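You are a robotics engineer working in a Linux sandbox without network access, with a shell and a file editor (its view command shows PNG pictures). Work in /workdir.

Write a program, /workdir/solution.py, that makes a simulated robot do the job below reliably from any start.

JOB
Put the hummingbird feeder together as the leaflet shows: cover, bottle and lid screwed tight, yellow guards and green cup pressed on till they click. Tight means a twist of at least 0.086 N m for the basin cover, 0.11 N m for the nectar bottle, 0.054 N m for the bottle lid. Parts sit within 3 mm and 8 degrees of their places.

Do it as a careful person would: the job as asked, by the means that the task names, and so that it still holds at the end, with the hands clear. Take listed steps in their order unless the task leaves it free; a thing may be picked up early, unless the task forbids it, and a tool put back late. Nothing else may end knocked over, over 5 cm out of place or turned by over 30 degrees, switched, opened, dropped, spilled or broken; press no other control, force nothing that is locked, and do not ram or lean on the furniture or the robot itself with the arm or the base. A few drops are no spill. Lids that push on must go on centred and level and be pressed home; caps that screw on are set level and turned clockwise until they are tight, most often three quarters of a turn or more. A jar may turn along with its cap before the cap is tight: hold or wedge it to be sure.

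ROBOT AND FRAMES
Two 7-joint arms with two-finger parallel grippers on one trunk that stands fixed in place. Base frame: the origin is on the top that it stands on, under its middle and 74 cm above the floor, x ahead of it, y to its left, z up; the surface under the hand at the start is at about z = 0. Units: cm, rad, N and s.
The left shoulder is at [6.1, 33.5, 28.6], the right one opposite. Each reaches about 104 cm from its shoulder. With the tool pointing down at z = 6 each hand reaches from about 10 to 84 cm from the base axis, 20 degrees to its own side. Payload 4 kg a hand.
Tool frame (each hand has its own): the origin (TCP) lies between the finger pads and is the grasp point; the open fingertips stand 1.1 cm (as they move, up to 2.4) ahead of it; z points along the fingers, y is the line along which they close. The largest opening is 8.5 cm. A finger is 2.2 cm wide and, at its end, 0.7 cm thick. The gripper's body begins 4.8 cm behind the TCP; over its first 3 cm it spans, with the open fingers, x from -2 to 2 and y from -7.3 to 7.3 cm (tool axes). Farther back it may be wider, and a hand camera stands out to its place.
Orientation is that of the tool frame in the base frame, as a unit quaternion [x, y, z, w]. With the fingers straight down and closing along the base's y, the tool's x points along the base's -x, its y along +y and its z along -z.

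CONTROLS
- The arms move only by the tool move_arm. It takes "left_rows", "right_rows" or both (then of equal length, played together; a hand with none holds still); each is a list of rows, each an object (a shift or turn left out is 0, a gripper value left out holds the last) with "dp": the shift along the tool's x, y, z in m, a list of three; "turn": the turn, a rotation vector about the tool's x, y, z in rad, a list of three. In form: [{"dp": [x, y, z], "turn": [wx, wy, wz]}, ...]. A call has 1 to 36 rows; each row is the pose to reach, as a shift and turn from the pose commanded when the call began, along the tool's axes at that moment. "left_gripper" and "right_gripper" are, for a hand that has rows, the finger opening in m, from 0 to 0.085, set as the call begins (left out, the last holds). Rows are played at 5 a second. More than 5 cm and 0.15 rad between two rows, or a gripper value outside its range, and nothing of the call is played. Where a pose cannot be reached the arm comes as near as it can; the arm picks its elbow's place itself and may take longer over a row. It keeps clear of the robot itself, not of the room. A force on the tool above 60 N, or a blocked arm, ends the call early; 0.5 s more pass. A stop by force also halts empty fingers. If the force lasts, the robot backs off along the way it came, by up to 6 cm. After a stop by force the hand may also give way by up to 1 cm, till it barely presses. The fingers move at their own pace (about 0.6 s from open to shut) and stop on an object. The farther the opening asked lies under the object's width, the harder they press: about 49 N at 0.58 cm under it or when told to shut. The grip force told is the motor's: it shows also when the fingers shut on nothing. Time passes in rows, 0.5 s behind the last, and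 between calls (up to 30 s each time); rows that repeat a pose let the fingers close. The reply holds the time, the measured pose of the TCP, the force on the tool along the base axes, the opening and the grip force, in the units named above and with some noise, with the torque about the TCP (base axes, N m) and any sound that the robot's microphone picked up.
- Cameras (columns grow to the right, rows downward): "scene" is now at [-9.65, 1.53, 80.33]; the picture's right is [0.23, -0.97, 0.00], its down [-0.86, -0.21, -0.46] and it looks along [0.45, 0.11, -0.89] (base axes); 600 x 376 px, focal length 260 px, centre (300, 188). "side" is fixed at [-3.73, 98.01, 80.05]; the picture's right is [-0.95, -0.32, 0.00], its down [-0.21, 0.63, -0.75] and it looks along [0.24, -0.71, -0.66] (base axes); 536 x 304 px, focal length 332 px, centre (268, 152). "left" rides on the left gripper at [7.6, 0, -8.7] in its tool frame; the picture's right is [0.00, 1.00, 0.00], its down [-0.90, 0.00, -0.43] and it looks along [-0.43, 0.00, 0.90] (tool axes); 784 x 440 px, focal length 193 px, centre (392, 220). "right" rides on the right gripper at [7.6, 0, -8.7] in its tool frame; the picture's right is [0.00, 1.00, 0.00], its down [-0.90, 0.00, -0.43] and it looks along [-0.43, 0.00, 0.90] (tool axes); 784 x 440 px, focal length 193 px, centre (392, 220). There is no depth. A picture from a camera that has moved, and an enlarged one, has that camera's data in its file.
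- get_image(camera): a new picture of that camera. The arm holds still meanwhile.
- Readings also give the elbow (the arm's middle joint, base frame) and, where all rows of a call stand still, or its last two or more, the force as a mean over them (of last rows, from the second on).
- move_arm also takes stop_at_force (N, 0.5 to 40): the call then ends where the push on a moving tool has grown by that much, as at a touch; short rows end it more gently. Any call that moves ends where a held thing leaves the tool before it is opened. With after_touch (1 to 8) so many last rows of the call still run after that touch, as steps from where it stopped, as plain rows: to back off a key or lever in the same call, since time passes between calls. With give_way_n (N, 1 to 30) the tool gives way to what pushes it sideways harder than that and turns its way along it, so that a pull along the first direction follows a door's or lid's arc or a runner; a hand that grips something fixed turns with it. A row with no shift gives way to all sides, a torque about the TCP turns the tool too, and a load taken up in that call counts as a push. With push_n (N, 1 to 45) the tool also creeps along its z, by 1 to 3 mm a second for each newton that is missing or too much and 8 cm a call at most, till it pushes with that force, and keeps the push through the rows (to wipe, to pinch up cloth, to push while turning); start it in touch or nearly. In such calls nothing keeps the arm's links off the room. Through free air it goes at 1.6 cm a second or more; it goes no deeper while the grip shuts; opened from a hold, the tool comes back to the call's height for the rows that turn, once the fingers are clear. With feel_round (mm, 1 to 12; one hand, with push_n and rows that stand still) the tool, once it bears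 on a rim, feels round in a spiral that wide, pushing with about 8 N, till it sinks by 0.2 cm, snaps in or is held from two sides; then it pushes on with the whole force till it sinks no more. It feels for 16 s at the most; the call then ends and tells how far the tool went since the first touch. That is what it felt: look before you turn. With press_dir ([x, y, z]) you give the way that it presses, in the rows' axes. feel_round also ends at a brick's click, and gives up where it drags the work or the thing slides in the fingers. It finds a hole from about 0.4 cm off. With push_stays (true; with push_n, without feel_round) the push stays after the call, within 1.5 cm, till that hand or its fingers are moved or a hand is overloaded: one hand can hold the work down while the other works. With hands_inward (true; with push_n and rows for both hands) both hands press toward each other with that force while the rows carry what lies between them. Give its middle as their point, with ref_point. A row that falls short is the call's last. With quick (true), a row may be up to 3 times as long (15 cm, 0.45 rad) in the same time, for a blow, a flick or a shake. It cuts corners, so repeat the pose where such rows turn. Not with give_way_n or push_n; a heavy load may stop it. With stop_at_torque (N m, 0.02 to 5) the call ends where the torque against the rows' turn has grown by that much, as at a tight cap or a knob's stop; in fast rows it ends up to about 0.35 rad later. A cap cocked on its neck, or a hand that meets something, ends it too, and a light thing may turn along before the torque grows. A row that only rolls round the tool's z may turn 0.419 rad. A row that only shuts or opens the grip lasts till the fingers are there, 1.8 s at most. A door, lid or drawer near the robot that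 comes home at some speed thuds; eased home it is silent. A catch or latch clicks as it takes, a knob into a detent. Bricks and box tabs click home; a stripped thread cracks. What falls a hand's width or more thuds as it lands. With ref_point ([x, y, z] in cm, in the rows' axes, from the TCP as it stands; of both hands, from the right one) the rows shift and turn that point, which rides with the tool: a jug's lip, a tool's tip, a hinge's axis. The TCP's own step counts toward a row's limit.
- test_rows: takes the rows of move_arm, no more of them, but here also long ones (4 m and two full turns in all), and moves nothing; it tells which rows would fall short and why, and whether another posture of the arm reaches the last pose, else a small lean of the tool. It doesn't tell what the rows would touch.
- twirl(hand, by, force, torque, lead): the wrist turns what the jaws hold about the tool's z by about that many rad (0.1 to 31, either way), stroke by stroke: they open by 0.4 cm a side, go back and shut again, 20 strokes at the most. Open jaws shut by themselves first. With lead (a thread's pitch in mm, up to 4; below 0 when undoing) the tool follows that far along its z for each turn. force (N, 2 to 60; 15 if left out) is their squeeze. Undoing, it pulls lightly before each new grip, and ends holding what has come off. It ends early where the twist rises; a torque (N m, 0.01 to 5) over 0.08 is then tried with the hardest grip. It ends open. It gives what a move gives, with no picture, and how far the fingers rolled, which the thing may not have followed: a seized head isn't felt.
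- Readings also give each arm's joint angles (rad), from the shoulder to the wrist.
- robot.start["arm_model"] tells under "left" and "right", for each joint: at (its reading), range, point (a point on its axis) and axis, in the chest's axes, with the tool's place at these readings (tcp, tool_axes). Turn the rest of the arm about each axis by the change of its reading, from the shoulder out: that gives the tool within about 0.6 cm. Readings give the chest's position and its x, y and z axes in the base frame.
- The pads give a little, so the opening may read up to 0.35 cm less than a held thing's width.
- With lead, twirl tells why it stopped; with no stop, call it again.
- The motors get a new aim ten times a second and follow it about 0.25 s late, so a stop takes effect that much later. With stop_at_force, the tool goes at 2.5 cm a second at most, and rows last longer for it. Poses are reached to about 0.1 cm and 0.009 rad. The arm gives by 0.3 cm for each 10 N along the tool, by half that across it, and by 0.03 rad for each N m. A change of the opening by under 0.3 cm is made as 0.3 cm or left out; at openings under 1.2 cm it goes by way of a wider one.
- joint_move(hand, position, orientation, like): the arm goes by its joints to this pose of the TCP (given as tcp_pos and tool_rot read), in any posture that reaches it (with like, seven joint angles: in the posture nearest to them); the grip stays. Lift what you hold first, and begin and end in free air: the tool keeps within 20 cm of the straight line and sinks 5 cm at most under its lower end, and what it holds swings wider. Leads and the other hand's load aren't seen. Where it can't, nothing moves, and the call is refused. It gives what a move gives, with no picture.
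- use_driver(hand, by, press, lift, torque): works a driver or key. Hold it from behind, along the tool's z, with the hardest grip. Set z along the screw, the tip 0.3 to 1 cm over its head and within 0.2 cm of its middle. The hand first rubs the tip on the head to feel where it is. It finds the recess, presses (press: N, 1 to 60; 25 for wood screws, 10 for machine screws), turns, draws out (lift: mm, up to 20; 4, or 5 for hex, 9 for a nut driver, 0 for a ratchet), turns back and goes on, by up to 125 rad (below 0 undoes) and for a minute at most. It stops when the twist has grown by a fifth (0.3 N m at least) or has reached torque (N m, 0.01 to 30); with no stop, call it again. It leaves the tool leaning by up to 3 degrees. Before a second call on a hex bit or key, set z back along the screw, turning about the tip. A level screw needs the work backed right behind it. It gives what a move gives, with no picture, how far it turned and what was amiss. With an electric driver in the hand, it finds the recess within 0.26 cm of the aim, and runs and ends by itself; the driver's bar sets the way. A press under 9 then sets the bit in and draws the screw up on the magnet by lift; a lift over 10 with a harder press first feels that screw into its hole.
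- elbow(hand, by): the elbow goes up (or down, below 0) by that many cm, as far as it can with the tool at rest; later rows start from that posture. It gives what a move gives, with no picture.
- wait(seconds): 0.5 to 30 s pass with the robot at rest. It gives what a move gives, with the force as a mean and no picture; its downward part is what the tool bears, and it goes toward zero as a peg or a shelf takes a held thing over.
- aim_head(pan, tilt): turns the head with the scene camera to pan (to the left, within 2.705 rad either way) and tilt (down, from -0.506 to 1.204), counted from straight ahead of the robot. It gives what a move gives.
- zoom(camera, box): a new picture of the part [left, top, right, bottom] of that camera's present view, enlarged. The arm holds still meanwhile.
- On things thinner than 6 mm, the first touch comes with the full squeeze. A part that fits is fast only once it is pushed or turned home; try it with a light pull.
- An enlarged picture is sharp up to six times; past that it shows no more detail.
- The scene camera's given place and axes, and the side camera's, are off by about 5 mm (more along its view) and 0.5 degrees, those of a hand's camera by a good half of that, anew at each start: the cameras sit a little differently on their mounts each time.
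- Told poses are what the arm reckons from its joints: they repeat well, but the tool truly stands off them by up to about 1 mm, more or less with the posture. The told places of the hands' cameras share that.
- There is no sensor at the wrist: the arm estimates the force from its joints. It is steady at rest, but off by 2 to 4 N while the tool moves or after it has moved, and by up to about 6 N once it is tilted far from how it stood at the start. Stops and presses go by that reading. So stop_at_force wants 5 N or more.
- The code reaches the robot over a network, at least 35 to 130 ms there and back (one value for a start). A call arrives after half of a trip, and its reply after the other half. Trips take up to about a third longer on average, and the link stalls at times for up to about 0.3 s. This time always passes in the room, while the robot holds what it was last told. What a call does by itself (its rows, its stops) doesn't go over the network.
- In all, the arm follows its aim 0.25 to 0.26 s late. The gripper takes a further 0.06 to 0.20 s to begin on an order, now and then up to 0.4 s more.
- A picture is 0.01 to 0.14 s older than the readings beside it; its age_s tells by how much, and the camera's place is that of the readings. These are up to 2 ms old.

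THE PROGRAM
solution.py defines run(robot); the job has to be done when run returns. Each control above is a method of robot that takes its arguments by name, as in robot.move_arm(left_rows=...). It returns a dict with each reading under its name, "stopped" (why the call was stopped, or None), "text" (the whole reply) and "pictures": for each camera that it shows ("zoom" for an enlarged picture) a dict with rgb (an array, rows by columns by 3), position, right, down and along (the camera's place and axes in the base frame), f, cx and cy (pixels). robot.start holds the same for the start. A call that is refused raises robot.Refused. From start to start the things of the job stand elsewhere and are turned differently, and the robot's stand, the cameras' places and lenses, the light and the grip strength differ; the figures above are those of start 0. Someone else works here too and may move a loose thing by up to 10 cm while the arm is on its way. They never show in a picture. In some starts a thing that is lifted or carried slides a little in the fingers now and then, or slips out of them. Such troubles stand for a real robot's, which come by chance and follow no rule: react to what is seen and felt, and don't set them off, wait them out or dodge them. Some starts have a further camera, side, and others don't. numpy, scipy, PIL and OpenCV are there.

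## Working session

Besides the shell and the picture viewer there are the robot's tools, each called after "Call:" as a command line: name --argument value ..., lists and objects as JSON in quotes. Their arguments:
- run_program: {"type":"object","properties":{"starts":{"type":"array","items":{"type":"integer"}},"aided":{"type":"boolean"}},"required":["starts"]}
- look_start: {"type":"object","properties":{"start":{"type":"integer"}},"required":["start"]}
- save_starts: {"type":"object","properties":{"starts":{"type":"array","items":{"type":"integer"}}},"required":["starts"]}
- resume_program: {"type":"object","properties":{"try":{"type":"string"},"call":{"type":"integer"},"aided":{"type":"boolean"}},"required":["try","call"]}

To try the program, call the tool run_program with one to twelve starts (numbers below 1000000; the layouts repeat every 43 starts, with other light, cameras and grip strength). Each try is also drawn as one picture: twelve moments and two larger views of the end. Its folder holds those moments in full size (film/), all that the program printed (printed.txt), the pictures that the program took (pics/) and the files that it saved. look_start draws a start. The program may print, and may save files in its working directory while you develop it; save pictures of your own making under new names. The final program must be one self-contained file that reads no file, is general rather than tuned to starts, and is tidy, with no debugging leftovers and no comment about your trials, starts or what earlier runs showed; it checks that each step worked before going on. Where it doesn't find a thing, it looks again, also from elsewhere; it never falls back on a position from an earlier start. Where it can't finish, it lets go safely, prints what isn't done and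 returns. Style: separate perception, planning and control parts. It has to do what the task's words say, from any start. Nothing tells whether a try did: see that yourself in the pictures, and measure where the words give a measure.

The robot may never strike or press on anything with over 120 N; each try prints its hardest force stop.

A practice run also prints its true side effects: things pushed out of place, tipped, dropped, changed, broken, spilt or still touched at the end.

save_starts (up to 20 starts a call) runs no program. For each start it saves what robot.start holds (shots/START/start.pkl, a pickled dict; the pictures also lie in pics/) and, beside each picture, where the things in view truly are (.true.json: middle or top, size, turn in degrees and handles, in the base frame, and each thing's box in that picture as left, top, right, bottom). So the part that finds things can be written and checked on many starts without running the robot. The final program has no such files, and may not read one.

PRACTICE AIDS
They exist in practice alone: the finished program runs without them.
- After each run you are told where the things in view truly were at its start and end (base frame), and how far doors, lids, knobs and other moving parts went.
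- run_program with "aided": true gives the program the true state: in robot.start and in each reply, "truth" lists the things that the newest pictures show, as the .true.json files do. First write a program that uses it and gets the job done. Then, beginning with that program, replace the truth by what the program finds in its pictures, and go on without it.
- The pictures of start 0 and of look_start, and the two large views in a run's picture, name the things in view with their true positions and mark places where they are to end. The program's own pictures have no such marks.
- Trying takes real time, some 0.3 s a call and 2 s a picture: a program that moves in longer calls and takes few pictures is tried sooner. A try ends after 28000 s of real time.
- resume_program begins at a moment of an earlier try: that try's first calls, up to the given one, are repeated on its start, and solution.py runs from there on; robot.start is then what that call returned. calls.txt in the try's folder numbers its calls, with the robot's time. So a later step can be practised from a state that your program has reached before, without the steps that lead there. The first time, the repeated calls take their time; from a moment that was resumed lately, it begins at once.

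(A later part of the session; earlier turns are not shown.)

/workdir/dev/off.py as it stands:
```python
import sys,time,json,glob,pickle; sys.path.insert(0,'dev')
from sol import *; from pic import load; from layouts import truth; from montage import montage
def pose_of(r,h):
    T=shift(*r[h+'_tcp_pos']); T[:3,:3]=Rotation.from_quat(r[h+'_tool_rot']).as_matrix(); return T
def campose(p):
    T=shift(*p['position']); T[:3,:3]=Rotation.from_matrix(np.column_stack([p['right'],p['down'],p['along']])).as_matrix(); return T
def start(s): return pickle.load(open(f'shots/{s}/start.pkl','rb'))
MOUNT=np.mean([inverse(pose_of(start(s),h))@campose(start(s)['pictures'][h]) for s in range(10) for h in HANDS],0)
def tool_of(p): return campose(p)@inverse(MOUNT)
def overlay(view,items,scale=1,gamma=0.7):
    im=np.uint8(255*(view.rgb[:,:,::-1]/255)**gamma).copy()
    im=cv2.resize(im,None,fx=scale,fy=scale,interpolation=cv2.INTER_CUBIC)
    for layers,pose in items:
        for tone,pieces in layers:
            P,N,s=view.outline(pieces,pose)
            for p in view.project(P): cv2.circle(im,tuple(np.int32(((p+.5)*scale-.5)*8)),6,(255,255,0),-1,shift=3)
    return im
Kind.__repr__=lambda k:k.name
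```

```bash
cd /workdir && cat src/60_*.py; cat dev/log.py; cat dev/build.sh; cat dev/e_slip.py; cat dev/ed.py
```

```text
# ======================================================================================
# Control: putting the feeder together
# ======================================================================================

ATTEMPTS = 6
# With this push the basin holds on the table against well over the twist asked for.
SCREW_PUSH = {COVER: 15, BOTTLE: 15, LID: 12}
# The elbow swings out as the tool rolls, so a stroke goes only this far forward and back.
ROLL_SPAN = {1: 3.6, -1: 1.3}
TEST_STROKE = 0.65
PRESS_FORCES = (12, 18, 24, 30, 37, 45)


class Assembler(Handler):
    """Puts the parts onto the feeder and checks each."""

    def __init__(self, link):
        super().__init__(link)
        self.rolled, self.clicks = 0.0, 0

    @property
    def underside(self):
        return (self.arm.pose @ inverse(self.grasp))[2, 3]

    def at_height(self, tool, height):
        return shift(z=height - (tool @ inverse(self.grasp))[2, 3]) @ tool

    def begin(self):
        for hand in HANDS:
            self.eyes.calibrate(hand)
        if self.overviews:
            self.scene.find_furniture(self.overviews)
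        self.search()

    def choose_loose(self, kind):
        if not self.scene.loose(kind):
            self.search()
        if not self.scene.loose(kind):
            raise Trouble(f"the {kind.name} is nowhere to be seen")
        return min(self.scene.loose(kind), key=lambda thing: norm(thing.place - self.arm.pose[:3, 3]))

    def place_basin(self):
        basin = self.choose_loose(BASIN)
        move = self.take(basin, lambda: self.planner.clear_basin(basin))
        if move:
            self.set_down(move.goal)
        else:
            self.visit(basin)
        self.scene.mounted.append(basin)

    def look_at_feeder(self, radius=7.5):
        scene = self.scene
        return self.eyes.look(self.arm.hand, scene.site + 2 * UP, radius, 5)

    def line_up(self):
        """Brings the held part beside its seat, measures both in one picture, and returns the
        tool's pose with the part over the seat, at the table's level."""
        arm, scene = self.arm, self.scene
        thing = scene.held
        fitting = FITTINGS[thing.kind]
        for _ in range(4):
            tool = self.planner.delivery(arm.hand, thing, self.grasp, scene.seats(thing.kind), fitting, arm.opening)
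            if tool is None:
                raise Trouble(f"the {thing.kind.name} can't be held over the feeder")
            seat = (tool @ inverse(self.grasp))[:3, 3]
            self.travel(fitting.lookout(tool))
            self.sight_feeder()
            now = min(scene.seats(thing.kind), key=lambda place: norm(place - seat))
            if norm(now - seat) < 2:
                return over_seat(now, self.grasp, yaw_of(tool))
        raise Trouble("the feeder doesn't stay in place")

    def sight_feeder(self):
        """Measures the feeder and the held part beside it."""
        scene, thing, hand = self.scene, self.scene.held, self.arm.hand
        tower = scene.tower
        space = [lathe((9 if tower else 7, 1.5), (6, 6.5), at=scene.site)]
        view = self.eyes.frame(hand, np.vstack(space + [apply(t.pose, t.kind.surface) for t in tower + [thing]]))
        if not scene.track_feeder(view.without(tower + [thing], 0.01)):
            view = self.eyes.look(hand, scene.site, 22)
            if not scene.track_feeder(view.without([thing], 0.01)):
                raise Trouble("the feeder is not where it was")
        if tower and not scene.track_top(view.without([thing], 0.01)):
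            raise Trouble(f"the top of the {tower[-1].kind.name} doesn't show")
        red = [t for t in scene.mounted if t.kind.layers[0][0] == thing.kind.layers[0][0] == "red"]
        if not self.check_grasp(view.without(red, 0.004)):
            raise Trouble(f"the {thing.kind.name} isn't where it was between the fingers")
        if tilt_of(self.grasp @ turn(x=np.pi)) > 0.06:
            raise Trouble(f"the {thing.kind.name} has tipped in the fingers")

    def insert(self, tool):
        """Lowers the held part until it has found its way onto the feeder, and tells whether it has."""
        arm, kind = self.arm, self.scene.held.kind
        fitting = FITTINGS[kind]
        arm.glide(self.at_height(tool, fitting.rim + LOOK_GAP))
        arm.settle(self.at_height(tool, fitting.rim + 0.35), inverse(self.grasp)[2, 3])
        if kind is SEAL:
            self.slip_seal_on()
            return True
        arm.feel_to(self.at_height(arm.pose, fitting.landing), 0.2, 6)
        if self.underside > fitting.landing + 0.25:
            arm.stay(4, push_n=9, **({"feel_round": fitting.feel} if fitting.feel else {}))
            arm.ease_off()
        if self.underside > fitting.landing + 0.25:
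            arm.glide(self.at_height(tool, fitting.rim + LOOK_GAP), 0.6)
            return False
        return True

    def slip_seal_on(self):
        """Rests the squeezed seal on the neck and lets it spring round as it goes down."""
        arm = self.arm
        arm.glide(self.at_height(arm.pose, FITTINGS[SEAL].rim - 0.15), 0.25)
        arm.play(np.outer(0.07 * np.arange(1, 5), np.eye(6)[2]), opening=3.45)
        arm.feel_to(self.at_height(arm.pose, SEAL.seat + 0.45), 0.2, 5)
        if self.underside > SEAL.seat + 0.8:
            arm.stay(3, push_n=8, feel_round=2)
            arm.ease_off()

    def press_home(self):
        """Presses the part that was last put on with the fingertips, ever harder until it clicks."""
        arm, thing = self.arm, self.scene.mounted[-1]
        opening, height = FITTINGS[thing.kind].press
        if self.link.clicks > self.clicks:
            return
        touch = pointing_down(thing.place + (height + tip_reach(opening)) * UP, yaw_of(arm.pose))
        arm.grip(opening)
        arm.glide(shift(z=0.8) @ touch)
        if arm.feel_to(touch, 0.2, 6) < 0.5:
            for force in PRESS_FORCES:
                if self.link.clicks == self.clicks:
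                    arm.stay(5, push_n=force)
            arm.ease_off()
        arm.glide(shift(z=3.5) @ touch, 0.8)
        arm.grip(opening_for(thing.kind))
        self.scene.track_feeder(self.look_at_feeder().without(self.scene.tower))
        if self.link.clicks == self.clicks:
            raise Trouble(f"the {thing.kind.name} doesn't click")

    def roll_room(self, way):
        return min(self.arm.kinematics.roll_room(self.arm.joints, way), ROLL_SPAN[way] - way * self.rolled)

    def stroke(self, angle):
        """Screws the held part on by an angle, with a push that keeps the feeder on the table.
        Tells whether the twist stopped it."""
        arm, thing = self.arm, self.scene.held
        stopped = arm.roll(angle, 0.2, pause=2, push_n=SCREW_PUSH[thing.kind], stop_at_torque=0.8)
        arm.ease_off()
        self.rolled += angle
        thing.pose = arm.pose @ inverse(self.grasp)
        return stopped

    def reach_back(self, angle):
        """Takes the part anew, turned back far enough for a stroke of up to that angle."""
        arm, thing = self.arm, self.scene.held
        arm.grip(opening_for(thing.kind))
        arm.glide(over_seat(thing.place, self.grasp @ shift(*inverse(self.grasp)[:2, 3]), yaw_of(arm.pose)))
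        back = min(self.roll_room(-1), angle + 0.3 - self.roll_room(1))
        arm.roll(-back, 0.35)
        self.rolled -= back
        self.squeeze(thing.kind)
        self.grasp = inverse(thing.pose) @ arm.pose

    def ring_turn(self):
        return self.scene.track_ring(self.look_at_feeder(9.5).without([self.scene.held], 0.004))

    def screw_home(self):
        """Turns the held part until the whole feeder turns along against the table's friction."""
        kind = self.scene.held.kind
        left, self.rolled = FITTINGS[kind].thread, 0.0
        for _ in range(20):
            if self.roll_room(1) < np.clip(left, TEST_STROKE, 2):
                self.reach_back(max(left, 0) + 3 * TEST_STROKE)
            if left > 0.1:
                angle = min(left, self.roll_room(1))
                left = 0.0 if self.stroke(angle) else left - angle
                continue
            before, stopped, after = self.ring_turn(), self.stroke(TEST_STROKE), self.ring_turn()
            if stopped or None not in (before, after) and after < -TEST_STROKE / 2:
                if self.underside > kind.seat + 0.25:
                    raise Trouble(f"the {kind.name} has jammed in its thread")
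                return
        raise Trouble(f"the {kind.name} doesn't get tight")

    def mount(self, kind):
        scene, fitting = self.scene, FITTINGS[kind]
        self.fetch(self.choose_loose(kind))
        thing, self.clicks = scene.held, self.link.clicks
        if not (self.insert(self.line_up()) or self.insert(self.line_up())):
            raise Trouble(f"the {kind.name} doesn't find its way onto the feeder")
        if fitting.thread:
            self.screw_home()
        self.let_go(4.5)
        thing.pose = standing(thing.place, yaw_of(thing.pose), kind.seat)
        self.inspect(thing)

    def inspect(self, thing):
        """Checks that a part sits in its place on the feeder, and takes it in."""
        scene, kind = self.scene, thing.kind
        view = self.look_at_feeder(9.5 if kind is RING else 7.5)
        if kind in (COVER, BOTTLE, LID):
            scene.add_to_feeder(thing)
            scene.track_feeder(view.without(scene.tower, 0.01), turned=True)
            return
        scene.track_feeder(view.without([thing] * (kind is not RING) + scene.tower))
        seat = min(scene.seats(kind), key=lambda place: norm(place - thing.place))
        found = fit_resting(view, kind, standing(seat, yaw_of(thing.pose), kind.seat), 0.5)
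        thing.pose = found.pose
        if found.score < GOOD_SCORE or norm((found.place - seat)[:2]) > 0.3:
            scene.things.remove(thing)
            raise Trouble(f"the {kind.name} doesn't sit in its place")
        scene.add_to_feeder(thing)

    def persist(self, step, *arguments):
        """Tries a step again, with the hand emptied first, until it works."""
        for _ in range(ATTEMPTS):
            try:
                if self.scene.held:
                    self.put_away()
                return step(*arguments)
            except Trouble as trouble:
                last = trouble
        raise last


def run(robot):
    assembler = Assembler(Link(robot))
    try:
        assembler.persist(assembler.begin)
        assembler.persist(assembler.place_basin)
        for kind in FITTINGS:
            while len(assembler.scene.fitted(kind)) < kind.count:
                assembler.persist(assembler.mount, kind)
                if FITTINGS[kind].press:
                    assembler.persist(assembler.press_home)
    except Trouble as trouble:
        undone = [kind.name for kind in FITTINGS if len(assembler.scene.fitted(kind)) < kind.count]
        print(f"Not done: {', '.join(undone)}; {trouble}.")
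    try:
        assembler.persist(assembler.park, *HANDS)
    except Trouble as trouble:
        print(f"The hands are not clear: {trouble}.")
# ---- dev logging (not part of the final program) ----
import time as _time, functools as _ft, traceback as _tb
np.set_printoptions(precision=2, suppress=True, linewidth=200)
_L = {'link': None, 'n': 0, 'depth': 0, 'inupd': 0}
def _say(*a):
    l = _L['link']
    print('%4d %6.1f' % (_L['n'], l.readings['t'] if l else 0), ' ' * _L['depth'], *a, flush=True)
def _truth(name, near):
    c = [t for t in _L['link'].readings.get('truth', []) if t['name'] == name]
    if not c: return ''
    t = min(c, key=lambda t: norm(np.array(t['centre'][:2]) - near[:2]))
    return 'TRUE %s y%s t%s z%s' % (t['centre'][:2], t['yaw'], t['tilt'], t['foot_top_z'])
def _th(t): return '%s %s z%.2f y%.0f t%.1f s%.2f %s' % (t.kind.name.split()[-1], t.middle[:2], t.place[2], np.degrees(yaw_of(t.pose)), np.degrees(tilt_of(t.pose)), t.score, _truth(t.kind.name, t.middle))
def _fmt(v):
    if isinstance(v, Thing): return _th(v)
    if isinstance(v, Kind): return v.name
    if isinstance(v, Move): return 'Move(%s c%.1f lean%.0f goal %s)' % (v.hand, v.cost, np.degrees(lean_of(v.grasp)), None if v.goal is None else v.goal[:3, 3])
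    if isinstance(v, np.ndarray) and v.shape == (4, 4): return 'P(%s y%.0f)' % (v[:3, 3], np.degrees(yaw_of(v)))
    if isinstance(v, (list, tuple)) and v and isinstance(v[0], Thing): return '\n        '.join([''] + [_th(t) for t in v])
    if isinstance(v, (View, Arm)) or callable(v): return ''
    if isinstance(v, float): return '%.2f' % v
    return str(v)
def _wrap(owner, name, pre=True, post=True, extra=None):
    f = getattr(owner, name) if owner else globals()[name]
    @_ft.wraps(f)
    def g(*a, **k):
        args = a[1:] if owner else a
        if pre: _say('>', name, *[_fmt(v) for v in args]); _L['depth'] += 1
        t0 = _time.process_time()
        if name == 'update': _L['inupd'] = 1
        if name.startswith('track'): _L['best'] = 0
        try: r = f(*a, **k)
        except Trouble as e:
            if not getattr(e, 'said', 0): _say('!! TROUBLE', name, e); e.said = 1; _L.setdefault('troubles', []).append('%d %s' % (_L['n'], e))
            raise
        finally:
            if pre: _L['depth'] -= 1
            if name == 'update': _L['inupd'] = 0
        if name == 'fit_resting': _L['best'] = max(_L.get('best', 0), r.score)
        if post and not (name == 'seek' and (not r or _L['inupd'])): _say('<', name, _fmt(r), extra(a, r) if extra else '', '(%.1fs cpu)' % (_time.process_time() - t0) if _time.process_time() - t0 > 1 else '')
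        return r
    setattr(owner, name, g) if owner else globals().__setitem__(name, g)
_call = Link.call
def _lcall(self, control, **k):
    _L['link'] = self; _L['n'] += 1
    try: r = _call(self, control, **k)
    except Trouble as e: _say('REFUSED', e); raise
    for h in HANDS:
        if h + '_rows' in k or (control == 'joint_move' and k['hand'] == h):
            o = {a.replace(h + '_', ''): round(b, 4) for a, b in k.items() if a not in (h + '_rows', 'position', 'orientation', 'like', 'hand')}
            skip = ('t:', 'left_', 'right_', 'chest', 'head', 'left joints allow', 'right joints allow')
            s = ' | '.join(l for l in r['text'].split('\n') if l and not l.startswith(skip))
            _say('  .', h[0], 'J' if control == 'joint_move' else '%dr' % len(k[h + '_rows']), o or '', r[h + '_tcp_pos'], 'F', r[h + '_ft_force'], 'Tz', r[h + '_torque'][2], 'w', r[h + '_grip_width'], 'g', r[h + '_grasp_force'], 'q3,7', r[h + '_joint angles'][2], r[h + '_joint angles'][6], s[:170])
    return r
Link.call = _lcall
for _n in ('mount', 'fetch', 'set_down', 'put_away', 'search', 'visit', 'close_on', 'insert', 'press_home', 'screw_home', 'sight_feeder', 'confirm', 'lose'): _wrap(Assembler, _n, post=False)
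_wrap(Assembler, 'inspect', extra=lambda a, r: _th(a[1]))
_wrap(Assembler, 'line_up')
_wrap(Scene, 'seek', pre=False)
_wrap(Scene, 'update', pre=False, extra=lambda a, r: 'missing %s' % [k.name for k in a[0].missing()])
_wrap(Scene, 'track_feeder', pre=False, extra=lambda a, r: _th((a[0].fitted(COVER) or a[0].mounted)[0]) + ' best %.2f' % _L['best'])
_wrap(Scene, 'track_top', pre=False, extra=lambda a, r: _th(a[0].mounted[-1]) + ' best %.2f' % _L['best'])
_wrap(None, 'fit_resting', pre=False, post=False)
_wrap(Scene, 'track_ring', pre=False, extra=lambda a, r: _th(a[0].fitted(RING)[0]) + ' best %.2f' % _L['best'])
_wrap(Planner, 'next_move', pre=False); _wrap(Planner, 'clear_basin', pre=False)
_wrap(None, 'fit_held', pre=False, extra=lambda a, r: 'in tool %s was %s rot %s' % ((inverse(a[2]) @ r.pose)[:3, 3], inverse(a[3])[:3, 3], np.degrees(rotation_vector(inverse(a[2]) @ r.pose @ a[3]))))
_wrap(None, 'fit_pads', pre=False); _wrap(None, 'find_leaflet', pre=False); _wrap(None, 'find_table', pre=False); _wrap(Scene, 'survey', pre=False, extra=lambda a, r: ' '.join('%s%s%.1f' % (t.kind.name.split()[-1][:4], t.middle[:2].round(), t.score) for t in a[0].things if t not in a[0].mounted) + ' missing %s' % [k.name for k in a[0].missing()])
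import pickle as _pk
_L['zooms'] = 0; _L['views'] = 0
_zoom = Eyes.zoom
def _lzoom(self, *a): _L['zooms'] += 1; return _zoom(self, *a)
Eyes.zoom = _lzoom
_view_of = Eyes.view_of
def _lview(self, camera, picture):
    v = _view_of(self, camera, picture); sc = self.scene; A = _L['asm']
    if not _L['link']: return v
    d = dict(n=_L['n'], camera=camera, last_zoom=_L['zooms'], shape=v.clear.shape, place=v.place, axes=v.axes, focal=v.focal, centre=v.centre,
             clear=cv2.imencode('.png', v.clear)[1], rgb=cv2.imencode('.png', np.uint8(np.clip(picture['rgb'], 0, 255)))[1], things=[(t.kind.name, t.pose.copy(), t.score) for t in sc.things], mounted=[sc.things.index(t) for t in sc.mounted if t in sc.things],
             held=sc.things.index(sc.held) if sc.held else None, leaflet=sc.leaflet, table=sc.table, shoulders=sc.shoulders, grasp=A.grasp, mounts=self.mounts, width=A.width, hand=A.arm.hand,
             arms={h: (a.pose, a.joints, a.opening) for h, a in self.arms.items()}, truth=_L['link'].readings.get('truth'))
    with open('views.pkl', 'ab') as f: _pk.dump(d, f)
    return v
Eyes.view_of = _lview
_init = Assembler.__init__
def _linit(self, link):
    _L['asm'] = self; _init(self, link)
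    s = dict(link.readings); s['pictures'] = {c: {**p, 'rgb': p['rgb'].shape} for c, p in s['pictures'].items()}
    _pk.dump(s, open('start_small.pkl', 'wb'))
Assembler.__init__ = _linit
_run = run
def run(robot):
    try: _run(robot)
    except Exception: print(_tb.format_exc()[-1500:])
    print(' ' * 1500); print('TROUBLES', _L.get('troubles', [])[:12]); print('END calls', _L['n'], 't', _L['link'].readings['t'], 'mounted', len(_L['asm'].scene.mounted))
#!/bin/bash
cd /workdir; cat src/*.py > solution.py; cp solution.py dev/sol.py
if [ -n "$1" ]; then printf '\n\n' >> solution.py; cat "$@" >> solution.py; fi
python3 -m py_compile solution.py
def _run(robot):
    A = Assembler(Link(robot)); A.persist(A.begin); sc = A.scene
    under = [0.9]
    def squeeze(kind): A.arm.stay(6, opening=kind.grip[2] - under[0])
    A.squeeze = squeeze
    def check_hold():
        t = sc.held
        if t:
            t.pose = A.arm.pose @ inverse(A.grasp)
            if A.arm.reading('grasp_force') < 1.0 or A.arm.opening < A.width - 0.2: A.lose()
    A.check_hold = check_hold
    def tru(kind): return [(t['centre'][:2], t['tilt'], t['foot_top_z']) for t in A.link.readings.get('truth', []) if t['name'] == kind.name]
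    rng = np.random.default_rng(1); n = 0
    for cyc in range(44):
        kind = GUARD
        c = [t for t in sc.loose(kind)]
        if not c or cyc % 8 == 7:
            A.search = A.search
            A.park(*HANDS); A.link.call('get_image', camera='scene'); T = tru(kind)
            sc.things = [t for t in sc.things if t.kind is not kind] + [Thing(kind, standing(p)) for p, tilt, z in T if z[0] < 0.3]
            c = sc.loose(kind)
            if not c: break
        thing = c[cyc % len(c)]; under[0] = (0.1, 0.1, 0.04, 0.9)[cyc % 4] if 0 else (0.12, 0.06)[cyc % 2]
        try:
            p0 = thing.place.copy()
            move = A.take(thing, lambda: next(iter(A.planner.takes(thing, HANDS, True)), None))
            g = A.arm.reading('grasp_force'); w = A.arm.opening
            spots = A.planner.spots(12); spots = spots[(A.planner.floor_room(spots, [thing])[0] > 5) & (A.planner.floor_room(spots, [thing])[1] > 10) & (abs(norm(spots - p0) - 30) < 5) & (abs(A.planner.reach(move.hand, spots) - 45) < 12)]
            goal = A.planner.set_downs(thing, move, np.eye(4), spots[rng.choice(len(spots), 3)])[0].goal
            A.set_down(goal)
            print('CYC', cyc, _L['n'], 'under', under[0], 'g', g, 'w', w, 'ok', _truth(kind.name, thing.middle), flush=True)
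        except (Trouble, IndexError, ValueError) as e:
            print('CYC', cyc, _L['n'], 'under', under[0], 'EVENT', e, 'at', A.arm.pose[:3, 3], 'w', A.arm.opening, tru(kind), flush=True)
            if sc.held:
                sc.things.remove(sc.held); sc.held = None; A.arm.grip(3)
def sub(f,a,b,n=1):
    f=f if '/' in f else [g for g in __import__('glob').glob('/workdir/src/%s*.py'%f)][0]
    s=open(f).read(); assert s.count(a)>=1,(f,a); assert n==0 or s.count(a)==1,('many',f,a); open(f,'w').write(s.replace(a,b))
```

```bash
cd /workdir && ls && ls runs 2>/dev/null | tail -12; cat dev/show.sh; grep -rh "left the tool" --include=printed.txt . | cut -c1-260 | head -30
```

```text
__pycache__
dev
pics
runs
shots
solution.py
src
start0
view
052_start22
052_start3
052_start34
052_start5
052_start8
053_start34
054_start1
054_start3
054_start34
054_start5
055_start1
055_start34
#!/bin/bash
# show.sh run[_start] from to [width] : log lines of calls from..to
r=${1%_*}; s='*'; [[ $1 == *_* ]] && s=${1#*_}
f=$(ls -d /workdir/runs/$(printf %03d $r)_start$s | head -1)/printed.txt
awk -v a=$2 -v b=$3 '{ if ($1 ~ /^[0-9]+$/) n=$1; if (n>=a && n<=b && NF) print }' $f | sed -E 's/  +/ /g; s/stopped in row/stop r/; s/the commanded pose is now the measured one//; s/\(left hand\)|\(right hand\)//; s/^ ?([0-9]+) [0-9.]+ /\1 /; s/'"'"'//g; s/stop_at_force/saf/; s/stop_at_torque/sat/; s/, /,/g; s/ q3,7 [-0-9.]+ [-0-9.]+//' | cut -c1-${4:-200}
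 123  224.7      . r J  [22.42, 13.26, 9.42] F [-1.0, -0.4, 1.2] Tz -0.12 w 1.55 g 0.1 q3,7 0.01 -1.562 stopped (right hand): the held thing left the tool; the commanded pose is now the measured one
 459  714.5     . l J  [44.93, -12.04, 8.27] F [-2.4, 4.8, -0.1] Tz 0.02 w 1.45 g 0.0 q3,7 0.003 -2.166 stopped (left hand): the held thing left the tool; the commanded pose is now the measured one
 431  649.9     . l 5r  [40.06, -14.03, 8.73] F [-0.3, 1.4, -0.7] Tz -0.06 w 1.45 g 0.1 q3,7 -0.038 0.866 stopped in row 5 (left hand): the held thing left the tool; the commanded pose is now the measured one
 467  704.0     . l 6r {'gripper': 0.0136} [11.96, -16.31, 2.67] F [-0.8, 2.6, -1.3] Tz 0.09 w 1.4 g 1.0 q3,7 0.023 -2.468 stopped in row 6 (left hand): the held thing left the tool; the commanded pose is now the measured one
 496  755.4     . r 6r {'gripper': 0.0136} [35.99, -8.37, 2.77] F [0.7, -1.9, -0.6] Tz -0.07 w 1.45 g 2.0 q3,7 -0.031 1.616 stopped in row 5 (right hand): the held thing left the tool; the commanded pose is now the measured one
 272  484.5       . r 6r  [33.99, 15.04, 8.26] F [-1.1, 0.2, 0.1] Tz -0.08 w 0.59 g 0.1 q3,7 0.037 -2.588 stopped in row 6 (right hand): the held thing left the tool; the commanded pose is now the measured one
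  85  139.7      . l J  [34.74, 32.5, 8.72] F [-1.4, 1.4, -1.9] Tz -0.05 w 1.55 g 0.1 q3,7 -0.028 1.597 stopped (left hand): the held thing left the tool; the commanded pose is now the measured one
  77  133.5       . l J  [29.08, 4.21, 11.36] F [-0.8, -0.7, 1.3] Tz -0.07 w 1.84 g 0.1 q3,7 -0.056 0.22 heard: thud | stopped (left hand): the held thing left the tool; the commanded pose is now the measured one
 149  257.0       . l J  [34.93, -13.29, 9.11] F [-1.0, -0.9, 1.6] Tz 0.05 w 1.84 g 0.1 q3,7 0.009 -0.944 stopped (left hand): the held thing left the tool; the commanded pose is now the measured one
STOP stopped in row 6 (left hand): the held thing left the tool; the commanded pose is now the measured one
STOP stopped in row 6 (left hand): the held thing left the tool; the commanded pose is now the measured one
  86  108.1       . l J  [40.78, 18.51, 8.16] F [0.1, -0.9, 0.9] Tz 0.07 w 0.0 g 39.2 q3,7 -0.002 1.693 stopped (left hand): the held thing left the tool; the commanded pose is now the measured one
 112  187.7       . l 6r  [33.61, 14.96, 8.48] F [-0.9, 1.4, -3.0] Tz -0.02 w 1.55 g 0.0 q3,7 -0.017 0.117 stopped in row 6 (left hand): the held thing left the tool; the commanded pose is now the measured one
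 193  344.9       . l 5r  [35.43, 7.42, 8.72] F [0.8, 1.9, -3.1] Tz -0.15 w 0.68 g 0.1 q3,7 -0.03 0.045 stopped in row 5 (left hand): the held thing left the tool; the commanded pose is now the measured one
    >> stopped in row 6 (left hand): the held thing left the tool; the commanded pose is now the measured one
```

```bash
cd /workdir && cat dev/replay.py dev/t_guard.py
```

```text
import sys; sys.path.insert(0,'dev')
from off import *
NAMES={k.name:k for k in KINDS}
def rundir(r):
    r,_,s=str(r).partition("_"); return glob.glob("runs/%03d_start%s"%(int(r),s or "*"))[0]
@__import__('functools').lru_cache(None)
def records(r):
    out=[]
    with open(glob.glob(rundir(r)+'/**/views.pkl',recursive=True)[0],'rb') as f:
        while True:
            try: out.append(pickle.load(f))
            except EOFError: return out
def restore(r,d):
    """view, scene of a record"""
    if 'rgb' in d: return restore2(d)
    Z=sorted(glob.glob(rundir(r)+'/pics/*_zoom.png'),key=lambda f:int(f.split('/')[-1].split('_')[0])); k=d['last_zoom']+len(Z)-records(r)[-1]['last_zoom']
    p=load(Z[k-1])
    if p['rgb'].shape[:2]!=d['shape']:
        t=[load(f)['rgb'] for f in Z[k-4:k]]; p['rgb']=np.vstack([np.hstack(t[:2]),np.hstack(t[2:])])
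    v=View(p); v.place,v.axes,v.focal,v.centre=d['place'],d['axes'],d['focal'],d['centre']; v.clear=cv2.imdecode(d['clear'],0)
    sc=Scene(d['shoulders']); sc.things=[Thing(NAMES[n],P,s) for n,P,s in d['things']]; sc.mounted=[sc.things[i] for i in d['mounted']]
    sc.held=None if d['held'] is None else sc.things[d['held']]; sc.leaflet,sc.table=d['leaflet'],np.load('shots/%d/table.npy'%(int(rundir(r).split('start')[1])%43))
    return v,sc
def restore2(d):
    v=View(dict(rgb=cv2.imdecode(d['rgb'],1),position=d['place'],right=d['axes'][:,0],down=d['axes'][:,1],along=d['axes'][:,2],f=d['focal'],cx=d['centre'][0]+.5,cy=d['centre'][1]+.5)); v.clear=cv2.imdecode(d['clear'],0)
    sc=Scene(d['shoulders']); sc.things=[Thing(NAMES[n],P,s) for n,P,s in d['things']]; sc.mounted=[sc.things[i] for i in d['mounted']]
    sc.held=None if d['held'] is None else sc.things[d['held']]; sc.leaflet,sc.table=d['leaflet'],d['table']
    return v,sc
def at(r,n):
    d=[d for d in records(r) if d['n']<=n][-1]; return (*restore(r,d),d)
def draw(v,things,scale=1):
    im=overlay(v,[(t.kind.layers,t.pose) for t in things],scale)
    m=cv2.resize(v.clear,None,fx=scale,fy=scale,interpolation=cv2.INTER_NEAREST)==0
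    im[m]=(im[m]*0.75+np.array([0,50,0])*0.8).astype(np.uint8); return im
if __name__=='__main__':
    r=sys.argv[1]; ims=[]; ns=[int(a) for a in sys.argv[4:]]
    for n in ns:
        v,sc,d=at(r,n); im=draw(v,sc.things); ims.append(cv2.resize(im,(784,int(784*im.shape[0]/im.shape[1])),interpolation=cv2.INTER_AREA))
    montage(ims,int(sys.argv[2]),'view/m.png',float(sys.argv[3]),labels=ns)
import sys; sys.path.insert(0,'dev')
from replay import *
def samples(runs=('55_34','55_1','54_1','54_34')):
    for r in runs:
        for d in records(r):
            if d['camera'] not in HANDS or not d['truth'] or d['held'] is not None or d['shape']!=(440,784) and d['shape'][0]>440: continue
            for t in d['truth']:
                if t['name']!='bee guard' or t['foot_top_z'][0]>0.3: continue
                p=np.array([*t['centre'][:2],0.72]); l=(p-d['place'])@d['axes']; px=d['centre']+d['focal']*l[:2]/l[2]
                if l[2]>0 and norm(p-d['place'])<22 and l[2]/d['focal']<0.05 and (px>40).all() and (px<np.array(d['shape'][::-1])-40).all(): yield r,d,t,p
if __name__=='__main__':
    S=list(samples()); print(len(S)); ims=[]; labs=[]
    for lo,hi,n in ((0,20,8),(160,181,8),(70,110,16)):
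        C=[s for s in S if lo<=s[2]['tilt']<hi]; print(len(C))
        for r,d,t,p in C[::max(1,len(C)//n)][:n]:
            v,sc=restore2(d); c=v.project(p[None])[0]; k=int(1.5/v.pixel_size(p))
            ims.append(cv2.resize(cv2.getRectSubPix(cv2.imdecode(d['rgb'],1),(2*k,2*k),tuple(map(float,c))),(160,160),interpolation=cv2.INTER_CUBIC)[...,::-1]); labs.append('%s t%d'%(d['n'],t['tilt']))
    montage(ims,8,'view/m.png',1,labels=labs)
```

```bash
cd /workdir && for f in runs/05[0-4]_start*/printed.txt; do grep -A8 "> close_on" $f | grep -E "close_on|6r \{'gripper" | sed -E 's/.*close_on ([a-z]+).*/\1/; s/.*gripper.: ([0-9.]+).* w ([0-9.]+) g ([0-9.]+).*/\1 \2 \3/' | paste - - ; done 2>/dev/null | sort | awk '{a[$1]=a[$1]" "$3"/"$4} END{for(k in a) print k, a[k]}' | cut -c1-400
```

```text
moat  4.86/28.1 4.86/28.5
guard  1.39/25.1 1.39/25.4 1.39/25.7 1.39/25.9 1.39/26.1 1.39/28.5 1.4/32.3 1.4/35.5 1.4/38.9 1.44/32.1 1.44/34.4 1.44/34.6 1.44/34.8 1.44/34.9 1.44/35.3 1.44/39.5 1.44/43.1 1.44/43.4 1.44/43.6 1.45/31.6 1.45/31.8 1.45/33.1 1.45/39.9 1.45/40.0 1.47/29.8 1.47/31.4 1.47/32.1 1.47/32.4 1.47/32.9 1.47/33.6 1.47/34.9 1.47/35.1 1.47/36.0 1.47/36.9 1.47/43.0 1.47/43.8 1.48/32.1 1.48/35.4 1.48/36.0 1.48/3
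flower  2.67/28.6 2.67/29.5 2.67/30.0 2.67/36.0 2.67/36.2 2.67/36.5 2.67/38.0 2.67/38.2 2.67/38.4 2.67/38.6 2.67/45.8 2.67/45.9 2.67/46.0 2.67/46.0 2.67/46.1 2.67/46.1 2.67/46.2 2.67/46.3 2.67/46.3 2.67/46.3 2.67/46.4 2.67/46.4 2.67/49.7 2.67/50.0 2.67/50.5 2.67/50.7 2.67/50.8 2.67/51.0 2.67/51.0 2.69/36.0 2.69/36.2 2.69/36.3 2.71/32.2 2.72/33.0 2.72/34.2 2.72/40.2 2.72/40.3 2.72/40.5 2.73/30.7 2.
basin  0.23/30.9 0.36/35.1 0.4/47.9
lid  5.95/40.1
ring  0.63/37.7 0.63/38.3 0.63/49.9 0.64/36.1 0.64/39.5 0.64/39.8 0.64/40.2 0.65/45.9 0.65/45.9 0.65/46.1 0.68/51.5 0.69/49.9 3.12/1.9 3.14/1.5
cover  2.55/36.5 2.55/46.4 2.55/50.1 2.55/50.9 2.55/51.7 2.56/36.3 2.56/36.4 2.56/36.8 2.57/38.6 2.59/35.2 2.59/35.7 2.59/35.9 2.6/45.9 2.6/46.2 2.61/38.7
bottle  / 5.06/32.6 5.15/34.4
```

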